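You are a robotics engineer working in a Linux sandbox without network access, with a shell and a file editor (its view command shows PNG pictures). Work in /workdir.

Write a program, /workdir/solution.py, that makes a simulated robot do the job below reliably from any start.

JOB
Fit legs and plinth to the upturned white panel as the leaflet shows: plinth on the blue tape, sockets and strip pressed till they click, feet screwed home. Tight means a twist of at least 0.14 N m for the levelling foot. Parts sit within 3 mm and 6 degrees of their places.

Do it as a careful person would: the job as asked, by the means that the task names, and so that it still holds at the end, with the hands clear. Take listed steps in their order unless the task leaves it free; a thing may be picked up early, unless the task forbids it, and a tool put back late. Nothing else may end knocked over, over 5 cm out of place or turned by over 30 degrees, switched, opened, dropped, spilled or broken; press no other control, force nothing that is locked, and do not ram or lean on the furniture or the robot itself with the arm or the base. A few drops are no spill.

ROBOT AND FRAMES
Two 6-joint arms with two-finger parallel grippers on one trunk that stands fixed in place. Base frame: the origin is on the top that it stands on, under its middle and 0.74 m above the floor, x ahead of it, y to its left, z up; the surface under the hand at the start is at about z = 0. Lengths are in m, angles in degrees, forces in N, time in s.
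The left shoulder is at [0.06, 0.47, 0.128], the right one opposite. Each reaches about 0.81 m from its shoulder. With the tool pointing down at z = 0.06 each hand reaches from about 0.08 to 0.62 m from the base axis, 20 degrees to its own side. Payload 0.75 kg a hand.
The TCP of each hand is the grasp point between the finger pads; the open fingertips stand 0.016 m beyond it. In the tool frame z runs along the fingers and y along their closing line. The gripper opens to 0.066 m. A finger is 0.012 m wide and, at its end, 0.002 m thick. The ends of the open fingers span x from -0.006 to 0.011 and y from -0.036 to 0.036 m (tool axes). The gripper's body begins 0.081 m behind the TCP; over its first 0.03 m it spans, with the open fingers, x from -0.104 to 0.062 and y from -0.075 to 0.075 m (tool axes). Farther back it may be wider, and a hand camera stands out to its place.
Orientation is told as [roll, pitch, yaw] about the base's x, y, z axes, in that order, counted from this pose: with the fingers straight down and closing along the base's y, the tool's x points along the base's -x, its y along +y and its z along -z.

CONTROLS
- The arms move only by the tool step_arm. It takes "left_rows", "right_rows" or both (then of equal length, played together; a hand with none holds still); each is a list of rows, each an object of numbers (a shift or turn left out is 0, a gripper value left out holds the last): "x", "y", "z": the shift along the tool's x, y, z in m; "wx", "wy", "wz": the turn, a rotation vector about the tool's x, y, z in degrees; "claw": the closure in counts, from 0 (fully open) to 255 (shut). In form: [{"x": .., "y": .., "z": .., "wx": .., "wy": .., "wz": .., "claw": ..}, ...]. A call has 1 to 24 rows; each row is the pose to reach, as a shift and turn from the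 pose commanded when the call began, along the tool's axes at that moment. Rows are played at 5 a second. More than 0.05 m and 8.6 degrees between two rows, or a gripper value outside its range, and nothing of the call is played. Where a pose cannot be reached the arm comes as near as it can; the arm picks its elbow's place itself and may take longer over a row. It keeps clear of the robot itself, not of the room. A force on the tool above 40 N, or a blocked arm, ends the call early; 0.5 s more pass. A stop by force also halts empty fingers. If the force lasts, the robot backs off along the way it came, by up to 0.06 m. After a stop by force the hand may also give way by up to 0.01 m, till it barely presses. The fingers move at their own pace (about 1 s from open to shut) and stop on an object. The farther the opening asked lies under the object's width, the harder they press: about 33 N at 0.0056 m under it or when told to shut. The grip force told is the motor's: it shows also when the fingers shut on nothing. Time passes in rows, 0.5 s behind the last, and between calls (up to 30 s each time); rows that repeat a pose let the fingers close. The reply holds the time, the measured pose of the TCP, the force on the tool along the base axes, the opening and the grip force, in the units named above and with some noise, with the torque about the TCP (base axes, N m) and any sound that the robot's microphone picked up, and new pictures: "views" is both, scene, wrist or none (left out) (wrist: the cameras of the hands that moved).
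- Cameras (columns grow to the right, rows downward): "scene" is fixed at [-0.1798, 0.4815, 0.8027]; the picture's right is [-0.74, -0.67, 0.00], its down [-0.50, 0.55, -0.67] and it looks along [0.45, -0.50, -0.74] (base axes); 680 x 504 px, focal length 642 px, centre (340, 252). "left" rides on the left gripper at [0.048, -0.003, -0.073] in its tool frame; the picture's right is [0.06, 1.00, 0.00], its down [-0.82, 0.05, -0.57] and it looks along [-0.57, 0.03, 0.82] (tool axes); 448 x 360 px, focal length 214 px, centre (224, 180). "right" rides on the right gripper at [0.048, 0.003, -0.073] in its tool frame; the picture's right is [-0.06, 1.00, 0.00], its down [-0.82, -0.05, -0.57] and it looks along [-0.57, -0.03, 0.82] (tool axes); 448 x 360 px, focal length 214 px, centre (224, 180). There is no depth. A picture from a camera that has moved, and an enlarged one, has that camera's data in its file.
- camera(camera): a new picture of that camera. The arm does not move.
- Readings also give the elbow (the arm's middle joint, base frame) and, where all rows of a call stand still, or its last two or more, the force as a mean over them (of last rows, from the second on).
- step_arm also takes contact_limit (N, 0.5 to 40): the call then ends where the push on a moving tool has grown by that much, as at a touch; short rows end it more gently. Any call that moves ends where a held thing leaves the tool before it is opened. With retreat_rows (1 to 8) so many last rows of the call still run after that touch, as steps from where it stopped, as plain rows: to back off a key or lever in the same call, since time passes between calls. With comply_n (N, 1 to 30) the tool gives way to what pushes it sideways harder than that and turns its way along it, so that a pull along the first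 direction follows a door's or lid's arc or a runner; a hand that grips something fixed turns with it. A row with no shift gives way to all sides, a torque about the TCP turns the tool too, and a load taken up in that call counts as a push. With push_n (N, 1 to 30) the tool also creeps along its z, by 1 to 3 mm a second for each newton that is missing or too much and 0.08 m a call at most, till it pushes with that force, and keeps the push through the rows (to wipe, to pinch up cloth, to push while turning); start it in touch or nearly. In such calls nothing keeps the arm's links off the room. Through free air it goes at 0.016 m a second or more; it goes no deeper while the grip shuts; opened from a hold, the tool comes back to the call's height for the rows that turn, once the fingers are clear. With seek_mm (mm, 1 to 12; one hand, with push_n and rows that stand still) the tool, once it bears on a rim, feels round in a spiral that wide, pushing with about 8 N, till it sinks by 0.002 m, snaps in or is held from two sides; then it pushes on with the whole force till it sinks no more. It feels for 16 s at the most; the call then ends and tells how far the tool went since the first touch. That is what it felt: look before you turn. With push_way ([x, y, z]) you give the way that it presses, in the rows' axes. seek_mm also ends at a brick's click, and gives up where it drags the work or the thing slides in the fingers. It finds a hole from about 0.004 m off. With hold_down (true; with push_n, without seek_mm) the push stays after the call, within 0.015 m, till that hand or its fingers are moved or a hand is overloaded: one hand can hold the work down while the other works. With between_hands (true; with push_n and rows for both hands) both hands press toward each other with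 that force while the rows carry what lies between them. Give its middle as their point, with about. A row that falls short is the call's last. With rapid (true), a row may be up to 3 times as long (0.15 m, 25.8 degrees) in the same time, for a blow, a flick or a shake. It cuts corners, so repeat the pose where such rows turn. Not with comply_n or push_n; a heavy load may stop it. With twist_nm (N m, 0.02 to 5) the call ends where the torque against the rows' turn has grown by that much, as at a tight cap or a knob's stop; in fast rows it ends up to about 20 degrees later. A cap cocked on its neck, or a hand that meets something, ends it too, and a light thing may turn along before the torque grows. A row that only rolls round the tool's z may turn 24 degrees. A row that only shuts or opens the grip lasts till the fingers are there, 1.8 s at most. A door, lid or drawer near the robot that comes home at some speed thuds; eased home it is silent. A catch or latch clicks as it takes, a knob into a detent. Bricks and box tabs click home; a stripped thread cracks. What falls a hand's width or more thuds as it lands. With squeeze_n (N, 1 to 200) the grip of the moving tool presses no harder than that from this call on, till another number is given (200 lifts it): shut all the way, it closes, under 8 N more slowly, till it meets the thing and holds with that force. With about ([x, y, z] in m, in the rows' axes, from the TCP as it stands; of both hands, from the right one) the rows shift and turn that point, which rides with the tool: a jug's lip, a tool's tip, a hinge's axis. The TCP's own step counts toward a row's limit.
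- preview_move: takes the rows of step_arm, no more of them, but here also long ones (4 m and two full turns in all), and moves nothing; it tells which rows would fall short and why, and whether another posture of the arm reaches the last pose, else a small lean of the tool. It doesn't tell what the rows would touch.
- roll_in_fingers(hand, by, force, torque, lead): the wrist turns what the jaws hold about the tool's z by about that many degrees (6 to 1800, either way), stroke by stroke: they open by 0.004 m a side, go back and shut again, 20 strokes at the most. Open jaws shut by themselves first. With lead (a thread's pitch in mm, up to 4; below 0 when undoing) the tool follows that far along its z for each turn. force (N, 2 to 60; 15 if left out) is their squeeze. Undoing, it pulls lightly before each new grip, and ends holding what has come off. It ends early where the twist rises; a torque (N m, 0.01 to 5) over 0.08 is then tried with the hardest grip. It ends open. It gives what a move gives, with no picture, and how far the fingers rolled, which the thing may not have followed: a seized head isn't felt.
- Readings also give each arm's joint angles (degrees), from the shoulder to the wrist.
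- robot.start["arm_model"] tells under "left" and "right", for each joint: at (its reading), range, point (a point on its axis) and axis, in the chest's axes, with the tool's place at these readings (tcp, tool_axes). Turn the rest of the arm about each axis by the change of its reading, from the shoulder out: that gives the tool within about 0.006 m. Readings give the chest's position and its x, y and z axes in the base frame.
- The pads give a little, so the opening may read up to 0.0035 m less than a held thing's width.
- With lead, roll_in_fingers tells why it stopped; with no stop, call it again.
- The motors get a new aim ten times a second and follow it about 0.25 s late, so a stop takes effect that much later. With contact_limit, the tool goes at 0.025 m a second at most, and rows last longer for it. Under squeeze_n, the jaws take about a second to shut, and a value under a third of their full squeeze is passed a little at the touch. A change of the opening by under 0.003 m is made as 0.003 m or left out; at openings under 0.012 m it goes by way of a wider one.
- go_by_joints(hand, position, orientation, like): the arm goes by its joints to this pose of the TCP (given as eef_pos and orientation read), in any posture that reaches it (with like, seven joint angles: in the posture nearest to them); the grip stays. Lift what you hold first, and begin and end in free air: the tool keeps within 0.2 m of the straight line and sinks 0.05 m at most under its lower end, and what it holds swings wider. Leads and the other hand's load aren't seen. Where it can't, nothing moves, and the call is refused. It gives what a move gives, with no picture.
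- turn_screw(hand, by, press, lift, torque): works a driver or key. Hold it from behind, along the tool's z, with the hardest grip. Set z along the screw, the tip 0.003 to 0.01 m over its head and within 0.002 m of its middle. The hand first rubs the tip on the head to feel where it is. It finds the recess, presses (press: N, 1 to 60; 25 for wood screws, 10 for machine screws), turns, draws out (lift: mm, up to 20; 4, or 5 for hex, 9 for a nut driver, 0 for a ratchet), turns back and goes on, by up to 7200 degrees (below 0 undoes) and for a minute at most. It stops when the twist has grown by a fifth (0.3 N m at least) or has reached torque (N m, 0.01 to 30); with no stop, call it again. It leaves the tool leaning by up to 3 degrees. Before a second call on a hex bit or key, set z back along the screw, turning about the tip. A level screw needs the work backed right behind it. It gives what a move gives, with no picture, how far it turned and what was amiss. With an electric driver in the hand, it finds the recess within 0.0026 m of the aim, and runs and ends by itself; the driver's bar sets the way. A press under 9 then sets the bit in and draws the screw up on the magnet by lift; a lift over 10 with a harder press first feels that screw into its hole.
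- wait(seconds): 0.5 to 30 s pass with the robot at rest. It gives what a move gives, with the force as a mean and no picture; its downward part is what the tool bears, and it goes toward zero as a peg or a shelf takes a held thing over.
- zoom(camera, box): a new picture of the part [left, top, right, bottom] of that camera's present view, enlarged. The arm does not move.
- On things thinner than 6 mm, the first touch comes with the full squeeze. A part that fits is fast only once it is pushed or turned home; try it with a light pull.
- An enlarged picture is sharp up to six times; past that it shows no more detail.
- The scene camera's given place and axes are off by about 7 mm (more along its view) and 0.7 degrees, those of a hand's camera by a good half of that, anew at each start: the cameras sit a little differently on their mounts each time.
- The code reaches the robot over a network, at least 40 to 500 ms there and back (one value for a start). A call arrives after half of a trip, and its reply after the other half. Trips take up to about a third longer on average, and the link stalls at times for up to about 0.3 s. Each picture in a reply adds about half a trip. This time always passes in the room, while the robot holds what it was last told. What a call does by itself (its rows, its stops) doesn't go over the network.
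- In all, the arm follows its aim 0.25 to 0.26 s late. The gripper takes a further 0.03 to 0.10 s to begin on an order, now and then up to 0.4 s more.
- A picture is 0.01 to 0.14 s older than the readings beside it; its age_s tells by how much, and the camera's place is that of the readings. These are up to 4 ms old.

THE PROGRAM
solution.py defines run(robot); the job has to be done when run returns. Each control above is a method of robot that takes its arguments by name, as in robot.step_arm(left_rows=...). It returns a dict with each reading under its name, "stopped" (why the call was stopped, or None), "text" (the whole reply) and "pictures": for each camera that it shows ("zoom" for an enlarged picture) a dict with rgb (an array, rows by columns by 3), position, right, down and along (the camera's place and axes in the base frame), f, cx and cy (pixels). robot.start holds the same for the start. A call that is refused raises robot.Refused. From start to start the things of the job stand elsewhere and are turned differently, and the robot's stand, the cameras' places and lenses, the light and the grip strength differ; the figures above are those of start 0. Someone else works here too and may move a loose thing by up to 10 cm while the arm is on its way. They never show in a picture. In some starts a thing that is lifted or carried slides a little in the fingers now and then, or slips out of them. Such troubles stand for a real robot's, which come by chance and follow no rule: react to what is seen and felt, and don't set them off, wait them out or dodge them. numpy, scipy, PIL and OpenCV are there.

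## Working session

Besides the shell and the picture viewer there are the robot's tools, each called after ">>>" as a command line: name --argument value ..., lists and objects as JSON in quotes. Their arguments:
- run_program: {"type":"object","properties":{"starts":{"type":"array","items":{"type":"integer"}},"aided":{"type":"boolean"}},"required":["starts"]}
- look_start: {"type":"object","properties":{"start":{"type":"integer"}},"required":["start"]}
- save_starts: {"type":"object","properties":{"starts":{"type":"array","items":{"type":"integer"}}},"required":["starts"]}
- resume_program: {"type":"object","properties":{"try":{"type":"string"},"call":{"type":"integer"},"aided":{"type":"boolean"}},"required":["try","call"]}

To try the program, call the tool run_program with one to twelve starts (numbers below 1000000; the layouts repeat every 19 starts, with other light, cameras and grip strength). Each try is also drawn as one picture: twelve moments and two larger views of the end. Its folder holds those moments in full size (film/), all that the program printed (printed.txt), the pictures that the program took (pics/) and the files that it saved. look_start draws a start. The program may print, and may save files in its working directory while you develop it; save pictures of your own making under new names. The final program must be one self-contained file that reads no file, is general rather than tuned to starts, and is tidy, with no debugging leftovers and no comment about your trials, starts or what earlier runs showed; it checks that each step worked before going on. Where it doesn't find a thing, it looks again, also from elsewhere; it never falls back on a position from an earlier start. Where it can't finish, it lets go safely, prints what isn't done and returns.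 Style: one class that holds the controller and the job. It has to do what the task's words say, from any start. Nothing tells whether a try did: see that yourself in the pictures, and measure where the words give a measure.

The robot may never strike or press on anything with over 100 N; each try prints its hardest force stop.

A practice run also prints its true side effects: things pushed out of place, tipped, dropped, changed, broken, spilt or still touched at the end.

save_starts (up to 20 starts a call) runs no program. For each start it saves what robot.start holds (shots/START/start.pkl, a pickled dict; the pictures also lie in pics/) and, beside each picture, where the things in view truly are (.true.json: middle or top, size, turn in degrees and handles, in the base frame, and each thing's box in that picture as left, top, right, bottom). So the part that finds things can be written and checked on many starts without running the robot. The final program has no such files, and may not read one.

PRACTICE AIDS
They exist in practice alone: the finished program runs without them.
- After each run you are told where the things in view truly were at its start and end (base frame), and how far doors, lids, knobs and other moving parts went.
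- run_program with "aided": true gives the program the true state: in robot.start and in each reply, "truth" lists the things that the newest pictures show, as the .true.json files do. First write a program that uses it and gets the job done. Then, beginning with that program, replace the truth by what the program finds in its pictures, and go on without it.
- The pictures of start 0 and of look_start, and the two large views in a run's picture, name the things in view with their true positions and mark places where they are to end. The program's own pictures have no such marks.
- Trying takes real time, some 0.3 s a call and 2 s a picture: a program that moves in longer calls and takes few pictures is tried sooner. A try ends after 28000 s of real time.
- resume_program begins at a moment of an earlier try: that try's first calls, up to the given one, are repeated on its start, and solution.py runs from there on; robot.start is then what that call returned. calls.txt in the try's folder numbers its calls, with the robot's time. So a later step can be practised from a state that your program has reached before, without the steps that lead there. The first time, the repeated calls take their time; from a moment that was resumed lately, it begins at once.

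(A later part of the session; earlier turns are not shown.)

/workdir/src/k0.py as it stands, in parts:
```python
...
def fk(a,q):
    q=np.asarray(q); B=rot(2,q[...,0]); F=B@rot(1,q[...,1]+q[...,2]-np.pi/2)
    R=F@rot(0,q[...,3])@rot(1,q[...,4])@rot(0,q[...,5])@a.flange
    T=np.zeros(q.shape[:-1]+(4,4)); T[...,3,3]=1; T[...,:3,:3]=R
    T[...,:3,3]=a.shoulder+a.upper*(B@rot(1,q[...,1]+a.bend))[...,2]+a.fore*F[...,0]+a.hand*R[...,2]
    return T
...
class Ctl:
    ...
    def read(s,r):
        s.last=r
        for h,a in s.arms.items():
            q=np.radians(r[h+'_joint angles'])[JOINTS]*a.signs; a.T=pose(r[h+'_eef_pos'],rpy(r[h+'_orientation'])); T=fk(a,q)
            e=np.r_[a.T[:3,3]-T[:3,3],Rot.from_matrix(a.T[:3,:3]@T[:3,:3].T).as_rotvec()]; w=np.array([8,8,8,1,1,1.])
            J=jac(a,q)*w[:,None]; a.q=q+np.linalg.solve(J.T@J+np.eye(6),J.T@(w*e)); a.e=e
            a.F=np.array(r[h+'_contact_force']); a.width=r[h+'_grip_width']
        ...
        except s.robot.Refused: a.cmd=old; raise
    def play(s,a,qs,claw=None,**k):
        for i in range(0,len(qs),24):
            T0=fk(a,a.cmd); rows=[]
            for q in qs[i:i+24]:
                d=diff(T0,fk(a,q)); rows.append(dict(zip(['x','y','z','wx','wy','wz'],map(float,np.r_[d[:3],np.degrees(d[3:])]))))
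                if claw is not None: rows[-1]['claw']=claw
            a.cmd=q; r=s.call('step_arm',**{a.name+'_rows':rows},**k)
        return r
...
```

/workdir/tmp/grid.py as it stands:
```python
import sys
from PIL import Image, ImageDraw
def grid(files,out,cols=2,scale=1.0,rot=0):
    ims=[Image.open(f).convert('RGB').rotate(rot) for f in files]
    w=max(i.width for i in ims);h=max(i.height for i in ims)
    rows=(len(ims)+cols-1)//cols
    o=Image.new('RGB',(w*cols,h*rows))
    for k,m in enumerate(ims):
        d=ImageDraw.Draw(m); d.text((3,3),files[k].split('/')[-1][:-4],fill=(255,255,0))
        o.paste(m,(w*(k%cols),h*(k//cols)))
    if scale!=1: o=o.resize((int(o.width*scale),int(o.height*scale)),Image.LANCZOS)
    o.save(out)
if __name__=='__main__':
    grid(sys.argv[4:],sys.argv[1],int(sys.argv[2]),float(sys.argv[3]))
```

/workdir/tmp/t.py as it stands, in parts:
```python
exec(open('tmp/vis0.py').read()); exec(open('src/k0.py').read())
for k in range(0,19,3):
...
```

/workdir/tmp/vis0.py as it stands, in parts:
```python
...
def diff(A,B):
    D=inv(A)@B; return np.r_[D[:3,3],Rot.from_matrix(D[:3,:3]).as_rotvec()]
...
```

>>> run_program --starts '[0,5]' --aided true

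```text
start 0: the program ran to its end; ended at 50 s after 38 calls; force stops 0; side effects: none; picture: runs/010_start0/film.png
truly, at the start (base frame, m): slim unit floor panel middle [0.298, 0.009, 0.009], turned -90.0 degrees; square leg middle [0.264, 0.209, 0.06], turned -89.0 degrees; square leg middle [0.262, -0.185, 0.06], turned -89.0 degrees; square leg middle [0.262, 0.293, 0.06], turned -89.0 degrees; square leg middle [0.263, -0.269, 0.06], turned -89.0 degrees; red plinth collar middle [0.405, -0.183, 0.031], turned -89.0 degrees; red plinth collar middle [0.407, -0.267, 0.031], turned -89.0 degrees; notched green plinth middle [0.299, -0.359, 0.066], turned 1.0 degrees; vent grille middle [0.408, 0.255, 0.045], turned -89.0 degrees; leg socket middle [0.194, 0.207, 0.031], turned -89.0 degrees; levelling foot middle [0.334, 0.211, 0.021], turned -89.0 degrees; leg socket middle [0.192, -0.186, 0.031], turned -89.0 degrees; levelling foot middle [0.332, -0.184, 0.021], turned -89.0 degrees; leg socket middle [0.192, 0.291, 0.031], turned -89.0 degrees; levelling foot middle [0.332, 0.295, 0.021], turned -89.0 degrees; leg socket middle [0.119, -0.212, 0.018], turned -61.0 degrees
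truly, at the end (base frame, m): slim unit floor panel middle [0.298, 0.009, 0.009], turned -90.0 degrees; square leg middle [0.264, 0.209, 0.06], turned -89.0 degrees; square leg middle [0.262, -0.185, 0.06], turned -89.0 degrees; square leg middle [0.262, 0.293, 0.06], turned -89.0 degrees; square leg middle [0.263, -0.269, 0.06], turned -89.0 degrees; red plinth collar middle [0.405, -0.183, 0.031], turned -89.0 degrees; red plinth collar middle [0.407, -0.267, 0.031], turned -89.0 degrees; notched green plinth middle [0.299, -0.359, 0.066], turned 1.0 degrees; vent grille middle [0.408, 0.255, 0.045], turned -89.0 degrees; leg socket middle [0.194, 0.207, 0.031], turned -89.0 degrees; levelling foot middle [0.334, 0.211, 0.021], turned -89.0 degrees; leg socket middle [0.192, -0.186, 0.031], turned -89.0 degrees; levelling foot middle [0.332, -0.184, 0.021], turned -89.0 degrees; leg socket middle [0.192, 0.291, 0.031], turned -89.0 degrees; levelling foot middle [0.332, 0.295, 0.021], turned -89.0 degrees; leg socket middle [0.119, -0.212, 0.018], turned -61.0 degrees
[0.319 0.385 0.197]
[0.452 0.385 0.097]
[0.49  0.385 0.067]
NaN is not a number from -1000 to 1000
[0.43  0.445 0.067]
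[0.476 0.424 0.067]
it found no way there; nothing moved
[0.48  0.255 0.098]
NaN is not a number from -1000 to 1000
[0.383 0.255 0.131]
[0.388 0.244 0.125]
[0.43  0.21  0.112]

start 5: the program crashed; ended at 5 s after 4 calls; force stops 0; side effects: none; picture: runs/010_start5/film.png
truly, at the start (base frame, m): slim unit floor panel middle [0.321, -0.032, 0.009], turned -92.0 degrees; square leg middle [0.315, 0.172, 0.06], turned -90.0 degrees; square leg middle [0.319, -0.232, 0.06], turned -89.0 degrees; square leg middle [0.315, 0.256, 0.06], turned -90.0 degrees; square leg middle [0.32, -0.316, 0.06], turned -89.0 degrees; red plinth collar middle [0.462, -0.229, 0.031], turned -89.0 degrees; red plinth collar middle [0.464, -0.313, 0.031], turned -89.0 degrees; notched green plinth middle [0.357, -0.405, 0.066], turned 1.0 degrees; vent grille middle [0.46, 0.214, 0.045], turned -90.0 degrees; leg socket middle [0.245, 0.172, 0.031], turned -90.0 degrees; levelling foot middle [0.385, 0.172, 0.021], turned -90.0 degrees; leg socket middle [0.249, -0.233, 0.031], turned -89.0 degrees; levelling foot middle [0.389, -0.23, 0.021], turned -89.0 degrees; leg socket middle [0.245, 0.256, 0.031], turned -90.0 degrees; levelling foot middle [0.385, 0.256, 0.021], turned -90.0 degrees; leg socket middle [0.177, -0.268, 0.018], turned -49.0 degrees
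truly, at the end (base frame, m): slim unit floor panel middle [0.321, -0.032, 0.009], turned -92.0 degrees; square leg middle [0.315, 0.172, 0.06], turned -90.0 degrees; square leg middle [0.319, -0.232, 0.06], turned -89.0 degrees; square leg middle [0.315, 0.256, 0.06], turned -90.0 degrees; square leg middle [0.32, -0.316, 0.06], turned -89.0 degrees; red plinth collar middle [0.462, -0.229, 0.031], turned -89.0 degrees; red plinth collar middle [0.464, -0.313, 0.031], turned -89.0 degrees; notched green plinth middle [0.357, -0.405, 0.066], turned 1.0 degrees; vent grille middle [0.46, 0.214, 0.045], turned -90.0 degrees; leg socket middle [0.245, 0.172, 0.031], turned -90.0 degrees; levelling foot middle [0.385, 0.172, 0.021], turned -90.0 degrees; leg socket middle [0.249, -0.233, 0.031], turned -89.0 degrees; levelling foot middle [0.389, -0.23, 0.021], turned -89.0 degrees; leg socket middle [0.245, 0.256, 0.031], turned -90.0 degrees; levelling foot middle [0.385, 0.256, 0.021], turned -90.0 degrees; leg socket middle [0.177, -0.268, 0.018], turned -49.0 degrees
right [0.22, -0.2, 0.17] jump [-0.343  0.089 -0.16  -0.03   0.396 -0.343]
Traceback (most recent call last):
  File "solution.py", line 190, in run
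    s.play(a,[q-d*np.radians(3),q]); print(d,D(a.q-q),a.F)
    ~~~~~~^^^^^^^^^^^^^^^^^^^^^^^^^
  File "solution.py", line 152, in play
    a.cmd=q; r=s.call('step_arm',**{a.name+'_rows':rows},**k)
               ~~~~~~^^^^^^^^^^^^^^^^^^^^^^^^^^^^^^^^^^^^^^^^
  File "solution.py", line 137, in call
    r=getattr(s.robot,name)(**k)
Refused: row 1 steps farther than a row can; nothing moved
```

```bash
cd /workdir && python3 - <<'EOF'
s=open('src/k0.py').read()
s=s.replace("""    def play(s,a,qs,claw=None,**k):
""","""    def play(s,a,qs,claw=None,**k):
        out=[]; p=a.cmd
        for q in qs:
            d=diff(fk(a,p),fk(a,q)); n=int(np.ceil(max(1e-3,np.linalg.norm(d[:3])/0.04,np.linalg.norm(d[3:])/0.13)))
            out+=[p+(q-p)*(i+1)/n for i in range(n)]; p=q
        qs=out
""")
open('src/k0.py','w').write(s)
EOF
cat tmp/vis0.py src/k0.py src/exp.py > solution.py; ls runs/010_start0/pics/*.png; python3 tmp/grid.py tmp/a.png 2 1 $(ls runs/010_start0/pics/*zoom.png | head -4)
```

```text
runs/010_start0/pics/000_left.png
runs/010_start0/pics/000_right.png
runs/010_start0/pics/000_scene.png
runs/010_start0/pics/005_zoom.png
runs/010_start0/pics/007_zoom.png
runs/010_start0/pics/010_zoom.png
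runs/010_start0/pics/012_zoom.png
runs/010_start0/pics/017_zoom.png
runs/010_start0/pics/022_zoom.png
runs/010_start0/pics/027_zoom.png
runs/010_start0/pics/033_zoom.png
runs/010_start0/pics/038_zoom.png
runs/010_start0/pics/042_zoom.png
```

View /workdir/tmp/a.png

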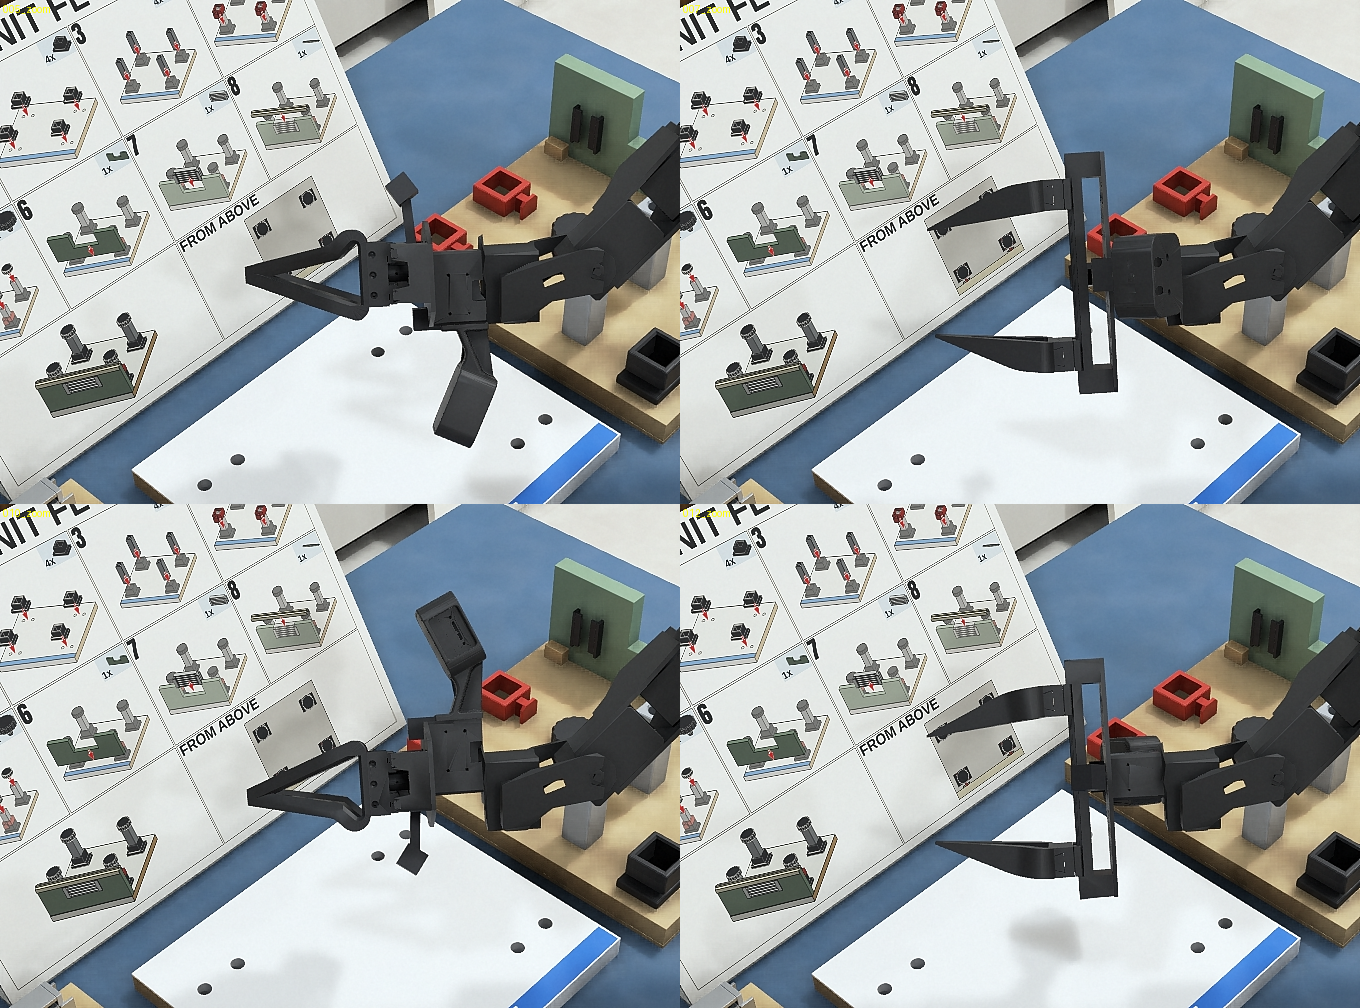

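>>> run_program --starts '[5]' --aided true

```text
start 5: the program ran to its end; ended at 196 s after 148 calls; force stops 0; side effects: none; picture: runs/011_start5/film.png
truly, at the start (base frame, m): slim unit floor panel middle [0.321, -0.032, 0.009], turned -92.0 degrees; square leg middle [0.315, 0.172, 0.06], turned -90.0 degrees; square leg middle [0.319, -0.232, 0.06], turned -89.0 degrees; square leg middle [0.315, 0.256, 0.06], turned -90.0 degrees; square leg middle [0.32, -0.316, 0.06], turned -89.0 degrees; red plinth collar middle [0.462, -0.229, 0.031], turned -89.0 degrees; red plinth collar middle [0.464, -0.313, 0.031], turned -89.0 degrees; notched green plinth middle [0.357, -0.405, 0.066], turned 1.0 degrees; vent grille middle [0.46, 0.214, 0.045], turned -90.0 degrees; leg socket middle [0.245, 0.172, 0.031], turned -90.0 degrees; levelling foot middle [0.385, 0.172, 0.021], turned -90.0 degrees; leg socket middle [0.249, -0.233, 0.031], turned -89.0 degrees; levelling foot middle [0.389, -0.23, 0.021], turned -89.0 degrees; leg socket middle [0.245, 0.256, 0.031], turned -90.0 degrees; levelling foot middle [0.385, 0.256, 0.021], turned -90.0 degrees; leg socket middle [0.177, -0.268, 0.018], turned -49.0 degrees
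truly, at the end (base frame, m): slim unit floor panel middle [0.321, -0.032, 0.009], turned -92.0 degrees; square leg middle [0.315, 0.172, 0.06], turned -90.0 degrees; square leg middle [0.319, -0.232, 0.06], turned -89.0 degrees; square leg middle [0.315, 0.256, 0.06], turned -90.0 degrees; square leg middle [0.32, -0.316, 0.06], turned -89.0 degrees; red plinth collar middle [0.462, -0.229, 0.031], turned -89.0 degrees; red plinth collar middle [0.464, -0.313, 0.031], turned -89.0 degrees; notched green plinth middle [0.357, -0.405, 0.066], turned 1.0 degrees; vent grille middle [0.46, 0.214, 0.045], turned -90.0 degrees; leg socket middle [0.245, 0.172, 0.031], turned -90.0 degrees; levelling foot middle [0.385, 0.172, 0.021], turned -90.0 degrees; leg socket middle [0.249, -0.233, 0.031], turned -89.0 degrees; levelling foot middle [0.389, -0.23, 0.021], turned -89.0 degrees; leg socket middle [0.245, 0.256, 0.031], turned -90.0 degrees; levelling foot middle [0.385, 0.256, 0.021], turned -90.0 degrees; leg socket middle [0.177, -0.268, 0.018], turned -49.0 degrees
own [ 0.065  0.306 -0.338  0.101  0.199 -0.109] [ 1.2 -0.3 -0.6]
left [0.4, 0.08, 0.16] jump [-0.178  0.236  1.053  0.078 -0.334 -0.226]
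1 [ 0.044  0.215 -0.049 -0.286 -0.162  0.123] [ 0.  -1.   2.4]
-1 [0.242 2.729 0.24  0.146 0.437 0.257] [ 1.8 -1.9 -0.9]
1 [-0.161  0.186  0.118 -0.174 -0.284 -0.126] [ 1.4 -1.9  2.9]
-1 [0.089 2.345 1.346 0.33  0.114 0.087] [ 0.2  0.5 -1.9]
dir [ 1. -1.  1.  1. -1.  1.]
  loop [ 0.107  0.286 -0.242 -0.017  0.376  0.112] [ 0.4  0.9 -1.3]
  loop [-0.077 -0.298  1.013  0.031 -0.78  -0.029] [-0.9  0.1 -2.6]
  loop [ 0.042  0.084 -0.474  0.125  0.312  0.084] [0.9 0.2 1.7]
  loop [-0.039  0.395 -0.438 -0.085  0.149 -0.013] [ 0.2 -1.2 -1.3]
  loop [-0.009 -0.298  0.661  0.03  -0.368  0.005] [-0.7  0.8 -0.8]
  wait1 [ 0.019 -0.39   0.745  0.088 -0.378  0.021] [-0.5  1.3 -0.4]
  wait4 [ 0.033 -0.518  0.821  0.13  -0.451  0.029] [-0.3  1.5  0.4]
  down [ 0.039 -0.519  0.416  0.132 -0.052  0.032] [-0.3  1.6  2.5]
  down [ 0.052 -0.509 -0.02   0.107  0.152  0.038] [0.2 1.1 4.7]
  down [ 0.046 -0.524 -0.208  0.115  0.155  0.035] [0.5 0.7 5.8]
  down [ 0.054 -0.526 -0.539  0.114  0.281 -0.01 ] [1.  0.2 7.6]
  down [ 0.089 -0.552 -0.218  0.099  0.151  0.106] [0.8 0.8 6.1]
  down [ 0.091 -0.543 -0.459  0.128  0.307  0.058] [1.1 0.6 7.3]
left [0.2, 0.4, 0.17] jump [-0.321  0.914 -0.217  0.011  0.213 -0.427]
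1 [-0.512 -0.327 -0.076 -0.395 -0.332 -0.653] [-0.2 -1.2  2.3]
-1 [0.618 1.101 0.596 0.286 0.547 0.536] [ 0.1  0.8 -2.8]
1 [-0.216 -0.504 -0.158 -0.29   0.087 -0.262] [ 0.2 -1.   1.4]
-1 [0.381 0.819 0.867 0.371 0.441 0.462] [ 0.9  0.3 -3.3]
dir [ 1.  1.  1.  1. -1.  1.]
  loop [-0.05  -0.501 -0.062 -0.014 -0.108 -0.041] [ 0.1 -0.3  1.7]
  loop [ 0.167  0.071 -0.045  0.115 -0.243  0.16 ] [1.3 0.3 0. ]
  loop [-0.032 -0.084 -0.156 -0.03   0.253 -0.082] [-0.4 -0.1  1. ]
  loop [-0.231  0.193  0.062 -0.121 -0.041  0.123] [-0.5 -1.  -0.9]
  loop [ 0.661 -0.207 -0.14  -0.026  0.213  0.364] [0.4 1.7 1.3]
  wait1 [ 0.724 -0.128  0.112  0.045 -0.003  0.443] [ 0.5  2.2 -0.3]
  wait4 [ 0.763 -0.11   0.226  0.09  -0.046  0.459] [ 0.3  2.5 -0.9]
  down [ 0.061  0.362  0.112  0.272 -0.107  0.249] [ 0.6  0.9 -1.6]
  down [ 0.061  0.32   0.127  0.272 -0.059  0.248] [ 0.4  1.  -1.6]
  down [ 0.048  0.443 -0.012  0.28  -0.122  0.24 ] [ 1.1  0.6 -1.2]
  down [-0.2    0.376  0.065  0.295  0.041  0.014] [ 0.   0.5 -1.3]
  down [-0.223  0.322  0.215  0.306 -0.014 -0.049] [-0.4  0.7 -2. ]
  down [-0.322  0.284  0.195  0.306  0.024 -0.15 ] [-0.6  0.5 -1.8]
```

```bash
cd /workdir && head -76 runs/011_start5/printed.txt; python3 tmp/grid.py tmp/a.png 3 1 $(ls runs/010_start0/pics/*zoom.png | tail -6)
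```

```text
right [0.22, -0.2, 0.17] jump [-0.343  0.089 -0.16  -0.03   0.396 -0.343]
1 [-0.134 -0.041 -0.072 -0.018 -0.381 -0.141] [ 0.3 -0.7  2.7]
-1 [ 0.093  1.576  1.004  0.364  0.187 -0.036] [ 0.3  2.2 -2.1]
1 [-0.269 -0.033 -0.278 -0.288 -0.195 -0.329] [ 0.2 -0.5  1.7]
-1 [-0.155  1.716  0.488  0.384  0.539 -0.311] [ 0.5  0.6 -2.5]
dir [ 1.  1.  1.  1. -1.  1.]
  loop [ 0.149 -0.236 -0.369  0.271  0.029  0.172] [-0.8  2.1  3.2]
  loop [ 0.438  0.03  -0.029 -0.308  0.181  0.577] [-1.4  0.3  0. ]
  loop [-0.13   0.241 -0.029  0.01  -0.175 -0.041] [ 1.   0.4 -1.2]
  loop [-0.438 -0.068  0.153  0.259 -0.056 -0.471] [ 1.  -1.3 -0.4]
  loop [ 0.156 -0.447  0.234 -0.105  0.078  0.164] [-1.3 -1.2  1.2]
  wait1 [ 0.213 -0.405  0.405 -0.04  -0.033  0.186] [-1.9 -1.2  0.1]
  wait4 [ 0.215 -0.352  0.498 -0.022 -0.076  0.185] [-2.1 -1.4 -0.6]
  down [ 0.233 -0.002  0.21  -0.029 -0.237  0.195] [-1.1  0.5 -1.1]
  down [ 0.165  0.112  0.16  -0.01  -0.35   0.159] [-0.5  0.9 -1.5]
  down [ 0.126  0.15   0.07  -0.033 -0.277  0.192] [-0.1  1.  -1.2]
  down [ 0.123  0.027  0.224  0.007 -0.247  0.186] [-0.7  0.2 -1.3]
  down [ 0.118  0.129  0.114 -0.036 -0.277  0.189] [-0.2  0.7 -1.3]
  down [ 0.135  0.048  0.236 -0.028 -0.304  0.196] [-0.6  0.3 -1.5]
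right [0.3, -0.1, 0.17] jump [ 0.109 -0.112  1.195 -0.009 -0.579  0.19 ]
1 [-0.217  0.117 -0.085 -0.141 -0.254 -0.317] [0.6 0.  1.3]
-1 [ 0.16   2.407  0.568 -0.009  0.553  0.191] [ 1.1  1.3 -2.9]
1 [-0.241 -0.215  0.204 -0.24  -0.311 -0.424] [ 0.9 -0.3  1.5]
-1 [0.103 2.741 0.332 0.193 0.569 0.198] [ 0.7  0.8 -2.4]
dir [ 1.  1.  1.  1. -1.  1.]
  loop [ 0.158 -0.201  0.086  0.082 -0.339  0.309] [-0.9  1.4  1.1]
  loop [-0.049  0.384 -0.519 -0.032  0.507  0.011] [ 0.7  0.2 -0.3]
  loop [ 0.082 -0.181  0.145 -0.011 -0.211  0.026] [-0.5  0.4  0.6]
  loop [-0.174 -0.057  0.176  0.153  0.131 -0.31 ] [ 0.  -1.5 -0.5]
  loop [-0.064 -0.402  0.721 -0.208 -0.54  -0.236] [ 0.3 -1.8 -0.7]
  wait1 [-0.036 -0.331  0.867 -0.107 -0.682 -0.228] [-0.2 -1.5 -2. ]
  wait4 [ 0.004 -0.233  0.958 -0.092 -0.763 -0.158] [-0.5 -1.3 -3.2]
  down [ 0.044  0.256  0.519  0.216 -0.347  0.294] [-1.3  0.  -4.7]
  down [0.055 0.248 0.142 0.22  0.035 0.3  ] [-1.3  0.2 -2.7]
  down [ 0.091  0.225 -0.198  0.218  0.237  0.317] [-1.2  0.9 -0.7]
  down [ 0.08   0.34  -0.475  0.2    0.281  0.313] [-0.5  1.7 -0.2]
  down [ 0.15   0.331 -0.645  0.189  0.44   0.398] [-0.8  2.1  0.8]
  down [ 0.13   0.305 -0.65   0.182  0.481  0.388] [-0.7  1.9  1. ]
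right [0.4, -0.08, 0.16] jump [ 0.179  0.225  0.878  0.08  -0.286  0.28 ]
1 [-0.348  0.402 -0.6   -0.214  0.02  -0.289] [0.9 0.3 1.9]
-1 [0.155 2.667 0.516 0.195 0.387 0.293] [6.4 7.2 1.1]
1 [-0.14   0.183  0.444 -0.212 -0.754  0.016] [0.1 0.9 1.2]
-1 [ 0.029  2.505  0.652  0.181  0.353 -0.068] [ 0.5  1.4 -1.9]
dir [ 1. -1.  1.  1. -1.  1.]
  loop [-0.07   0.408  0.249  0.147 -0.139 -0.091] [ 0.  -0.2 -5. ]
  loop [ 0.025  0.102 -0.161  0.048  0.245  0.105] [-0.5  0.  -0.1]
  loop [-0.012 -0.18   0.535  0.005 -0.463  0.035] [-0.1 -0.2 -1.2]
  loop [ 0.184  0.12  -0.65  -0.002  0.263  0.233] [-0.5  2.   2.3]
  loop [-0.12   0.442 -0.479 -0.021  0.238 -0.07 ] [ 1.5  0.  -1.5]
  wait1 [-0.047  0.354 -0.446  0.005  0.247  0.017] [ 0.8  0.3 -0.9]
  wait4 [-0.007  0.223 -0.374  0.003  0.211 -0.012] [ 0.4  0.4 -0.1]
  down [ 0.01   0.087 -0.176  0.013  0.25   0.096] [-0.3 -0.1  0.1]
  down [ 0.044 -0.077  0.043  0.003  0.166  0.113] [-0.8 -0.3  0.5]
  down [ 0.033 -0.115  0.044 -0.     0.24   0.107] [-0.9 -0.6  0.8]
  down [ 0.152 -0.121  0.037  0.056  0.254  0.218] [-1.9  0.2  0.9]
  down [ 0.15  -0.14   0.046  0.046  0.238  0.166] [-1.8  0.2  1. ]
  down [ 0.165 -0.188 -0.078  0.05   0.426  0.174] [-2.1  0.1  2.1]
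right [0.2, -0.4, 0.17] jump [ 0.183  0.874 -0.113 -0.015  0.157  0.258]
1 [-0.297 -0.218 -0.297 -0.05  -0.19  -0.279] [-0.6 -0.7  1.8]
-1 [ 0.081  1.114  0.591  0.088  0.566 -0.155] [ 0.3  0.7 -2.4]
1 [ 0.111 -0.441 -0.131 -0.229 -0.059 -0.067] [0.2 0.3 1.8]
-1 [0.081 0.993 0.601 0.339 0.415 0.035] [ 0.5  0.9 -2.2]
dir [ 1.  1.  1.  1. -1.  1.]
  loop [ 0.147 -0.677  0.009  0.296 -0.236  0.175] [-0.4  1.5  1.8]
  loop [-0.168  0.086  0.01  -0.046 -0.033 -0.264] [ 0.4 -0.5 -0.3]
  loop [-0.401  0.003  0.174 -0.044 -0.138 -0.531] [ 0.4 -1.2 -0.9]
  loop [ 0.95  -0.003  0.015 -0.26   0.151  1.355] [-1.3  1.3 -0.1]
  loop [-0.751 -0.019 -0.082  0.013  0.104 -0.959] [ 0.8 -1.8  0.5]
  wait1 [-0.734  0.121 -0.021  0.212  0.061 -0.96 ] [ 0.5 -1.1 -0.3]
  wait4 [-0.753  0.167  0.041  0.215  0.066 -0.97 ] [ 0.3 -1.3 -0.7]
  down [-0.052  0.295 -0.111  0.217  0.047  0.03 ] [ 0.2  0.8 -0.3]
  down [ 0.333  0.21   0.036  0.237 -0.009  0.571] [-0.8  1.6 -0.8]
  down [ 0.37   0.189 -0.136  0.217  0.127  0.64 ] [-0.7  1.7  0.2]
  down [ 0.348  0.164 -0.255  0.239  0.199  0.627] [-0.4  1.8  0.9]
  down [ 0.362  0.159 -0.276  0.231  0.324  0.634] [-0.7  1.7  1. ]
  down [ 0.371  0.074 -0.22   0.217  0.305  0.639] [-0.9  1.6  0.9]
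```

View /workdir/tmp/a.png

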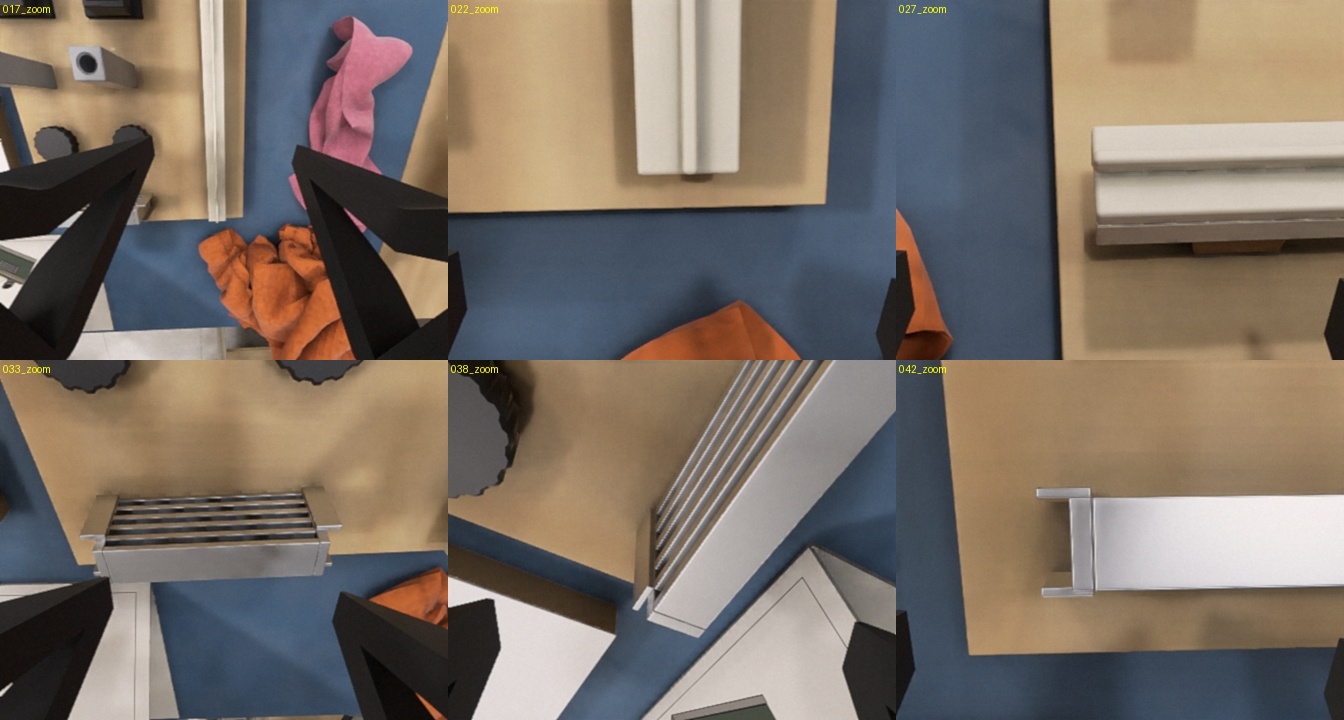

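>>> run_program --starts '[5]'

```text
start 5: the program ran to its end; ended at 170 s after 123 calls; force stops 0; side effects: none; picture: runs/012_start5/film.png
truly, at the start (base frame, m): slim unit floor panel middle [0.321, -0.032, 0.009], turned -92.0 degrees; square leg middle [0.315, 0.172, 0.06], turned -90.0 degrees; square leg middle [0.319, -0.232, 0.06], turned -89.0 degrees; square leg middle [0.315, 0.256, 0.06], turned -90.0 degrees; square leg middle [0.32, -0.316, 0.06], turned -89.0 degrees; red plinth collar middle [0.462, -0.229, 0.031], turned -89.0 degrees; red plinth collar middle [0.464, -0.313, 0.031], turned -89.0 degrees; notched green plinth middle [0.357, -0.405, 0.066], turned 1.0 degrees; vent grille middle [0.46, 0.214, 0.045], turned -90.0 degrees; leg socket middle [0.245, 0.172, 0.031], turned -90.0 degrees; levelling foot middle [0.385, 0.172, 0.021], turned -90.0 degrees; leg socket middle [0.249, -0.233, 0.031], turned -89.0 degrees; levelling foot middle [0.389, -0.23, 0.021], turned -89.0 degrees; leg socket middle [0.245, 0.256, 0.031], turned -90.0 degrees; levelling foot middle [0.385, 0.256, 0.021], turned -90.0 degrees; leg socket middle [0.177, -0.268, 0.018], turned -49.0 degrees
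truly, at the end (base frame, m): slim unit floor panel middle [0.321, -0.032, 0.009], turned -92.0 degrees; square leg middle [0.315, 0.172, 0.06], turned -90.0 degrees; square leg middle [0.319, -0.232, 0.06], turned -89.0 degrees; square leg middle [0.315, 0.256, 0.06], turned -90.0 degrees; square leg middle [0.32, -0.316, 0.06], turned -89.0 degrees; red plinth collar middle [0.462, -0.229, 0.031], turned -89.0 degrees; red plinth collar middle [0.464, -0.313, 0.031], turned -89.0 degrees; notched green plinth middle [0.357, -0.405, 0.066], turned 1.0 degrees; vent grille middle [0.46, 0.214, 0.045], turned -90.0 degrees; leg socket middle [0.245, 0.172, 0.031], turned -90.0 degrees; levelling foot middle [0.385, 0.172, 0.021], turned -90.0 degrees; leg socket middle [0.249, -0.233, 0.031], turned -89.0 degrees; levelling foot middle [0.389, -0.23, 0.021], turned -89.0 degrees; leg socket middle [0.245, 0.256, 0.031], turned -90.0 degrees; levelling foot middle [0.385, 0.256, 0.021], turned -90.0 degrees; leg socket middle [0.177, -0.268, 0.018], turned -49.0 degrees
loop
    -0.9  -1.6  -0.2   0.4  -1.1  -2.3  -1.5  -0.5  -2.0  -1.7  -2.4  -2.1  -1.9  -1.5  -1.2  -1.2
     1.1   0.4   0.7   0.2   1.8   2.2   2.8   2.0   0.8   0.4   0.6   1.6   0.8   0.0  -0.2   0.2
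    -4.9  -3.9  -2.4  -2.2  -2.1  -2.3  -2.5  -2.5  -3.1  -3.6  -3.7  -2.0  -2.9  -3.5  -3.0  -3.4
   rot sd [0.114 0.112 0.025]
zero
    -0.8  -0.8  -0.7  -0.7  -0.7  -0.7  -0.7  -0.7  -0.7  -0.7
    -0.3  -0.3  -0.3  -0.5  -0.5  -0.5  -0.5  -0.5  -0.6  -0.6
    -3.7  -3.7  -3.7  -4.0  -4.0  -4.0  -4.0  -4.0  -4.0  -4.0
   rot sd [0.05  0.031 0.   ]
loop slow
     0.2  -0.5  -1.0  -0.9  -0.3  -0.1  -0.7  -0.8  -1.2  -0.9  -0.8  -0.6  -1.0   0.0   0.1  -0.9
     0.7   0.6   0.9   0.5   0.0   0.2  -0.1   1.0   0.3   0.0  -0.1   0.1   0.6  -1.2   0.1  -0.1
    -2.1  -2.3  -1.7  -2.2  -1.7  -1.7  -2.4  -2.0  -1.6  -1.9  -2.4  -1.2  -1.5  -1.9  -0.3  -1.7
   rot sd [0.061 0.05  0.025]
jump
    -1.2  -1.0  -1.0  -0.9  -0.7  -1.0  -1.0  -0.8  -1.0  -1.3
     0.3   0.3   0.7   0.8   0.7   0.1   0.8   0.7   0.9   0.4
    -1.3  -0.9  -0.9  -0.5  -0.9  -1.4  -0.5  -1.0  -1.1  -1.3
   rot sd [0.05  0.031 0.   ]
small y
    -1.2  -1.1  -1.1  -1.1  -1.0  -1.0  -1.3  -1.4  -1.3  -1.2  -1.1  -1.2  -1.1  -1.5  -1.5  -1.6  -1.5  -1.4  -1.4  -1.5  -1.5  -1.5  -1.8  -1.7
    -0.1  -0.1  -0.2  -0.1  -0.1   0.0   0.4   0.5   0.6   0.7   0.7   1.0   1.0   1.9   1.9   2.3   2.4   2.3   2.4   2.8   3.1   3.5   3.9   4.0
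    -1.8  -2.2  -2.3  -2.3  -2.3  -2.3  -2.3  -2.1  -2.1  -2.0  -2.0  -2.3  -2.2  -2.3  -2.2  -2.5  -2.5  -2.3  -2.2  -2.3  -2.3  -2.5  -2.4  -2.3
   rot sd [0.041 0.028 0.041]
small y loops
     0.1  -0.1  -0.5  -0.4  -1.4  -1.6  -1.4  -1.9  -1.6  -1.8  -2.1  -1.8  -1.3  -0.9  -0.9  -1.1
     0.7   0.8   1.3   1.2   1.9   2.2   2.1   2.6   2.3   2.7   3.3   3.6   3.7   4.5   4.6   4.9
    -3.7  -3.8  -3.6  -3.5  -3.5  -3.5  -3.4  -3.5  -3.5  -3.5  -3.3  -3.6  -4.0  -3.1  -3.1  -3.2
   rot sd [0.04  0.05  0.049]
dither
     0.0  -1.0   0.2  -0.8  -0.5  -0.5  -1.1  -0.2  -0.7   0.1  -1.3  -1.0
     0.1  -1.6  -0.3   0.2  -1.3  -0.1  -1.5  -0.6  -0.4  -0.5  -0.5  -0.8
    -4.6  -6.6  -5.0  -5.5  -5.5  -4.3  -6.3  -5.0  -4.5  -4.3  -5.0  -4.7
   rot sd [0.13  0.131 0.045]
```

```bash
cd /workdir && python3 tmp/grid.py tmp/a.png 5 0.62 $(for k in 0 1 2 3 4 5 6 7 8 9 10 11 12 13 14 15 16 17 18; do ls shots/$k/pics/*_$([ $((k%2)) = 0 ] && echo left || echo right).png; done) shots/3/pics/*left.png
```

```text
(no output)
```

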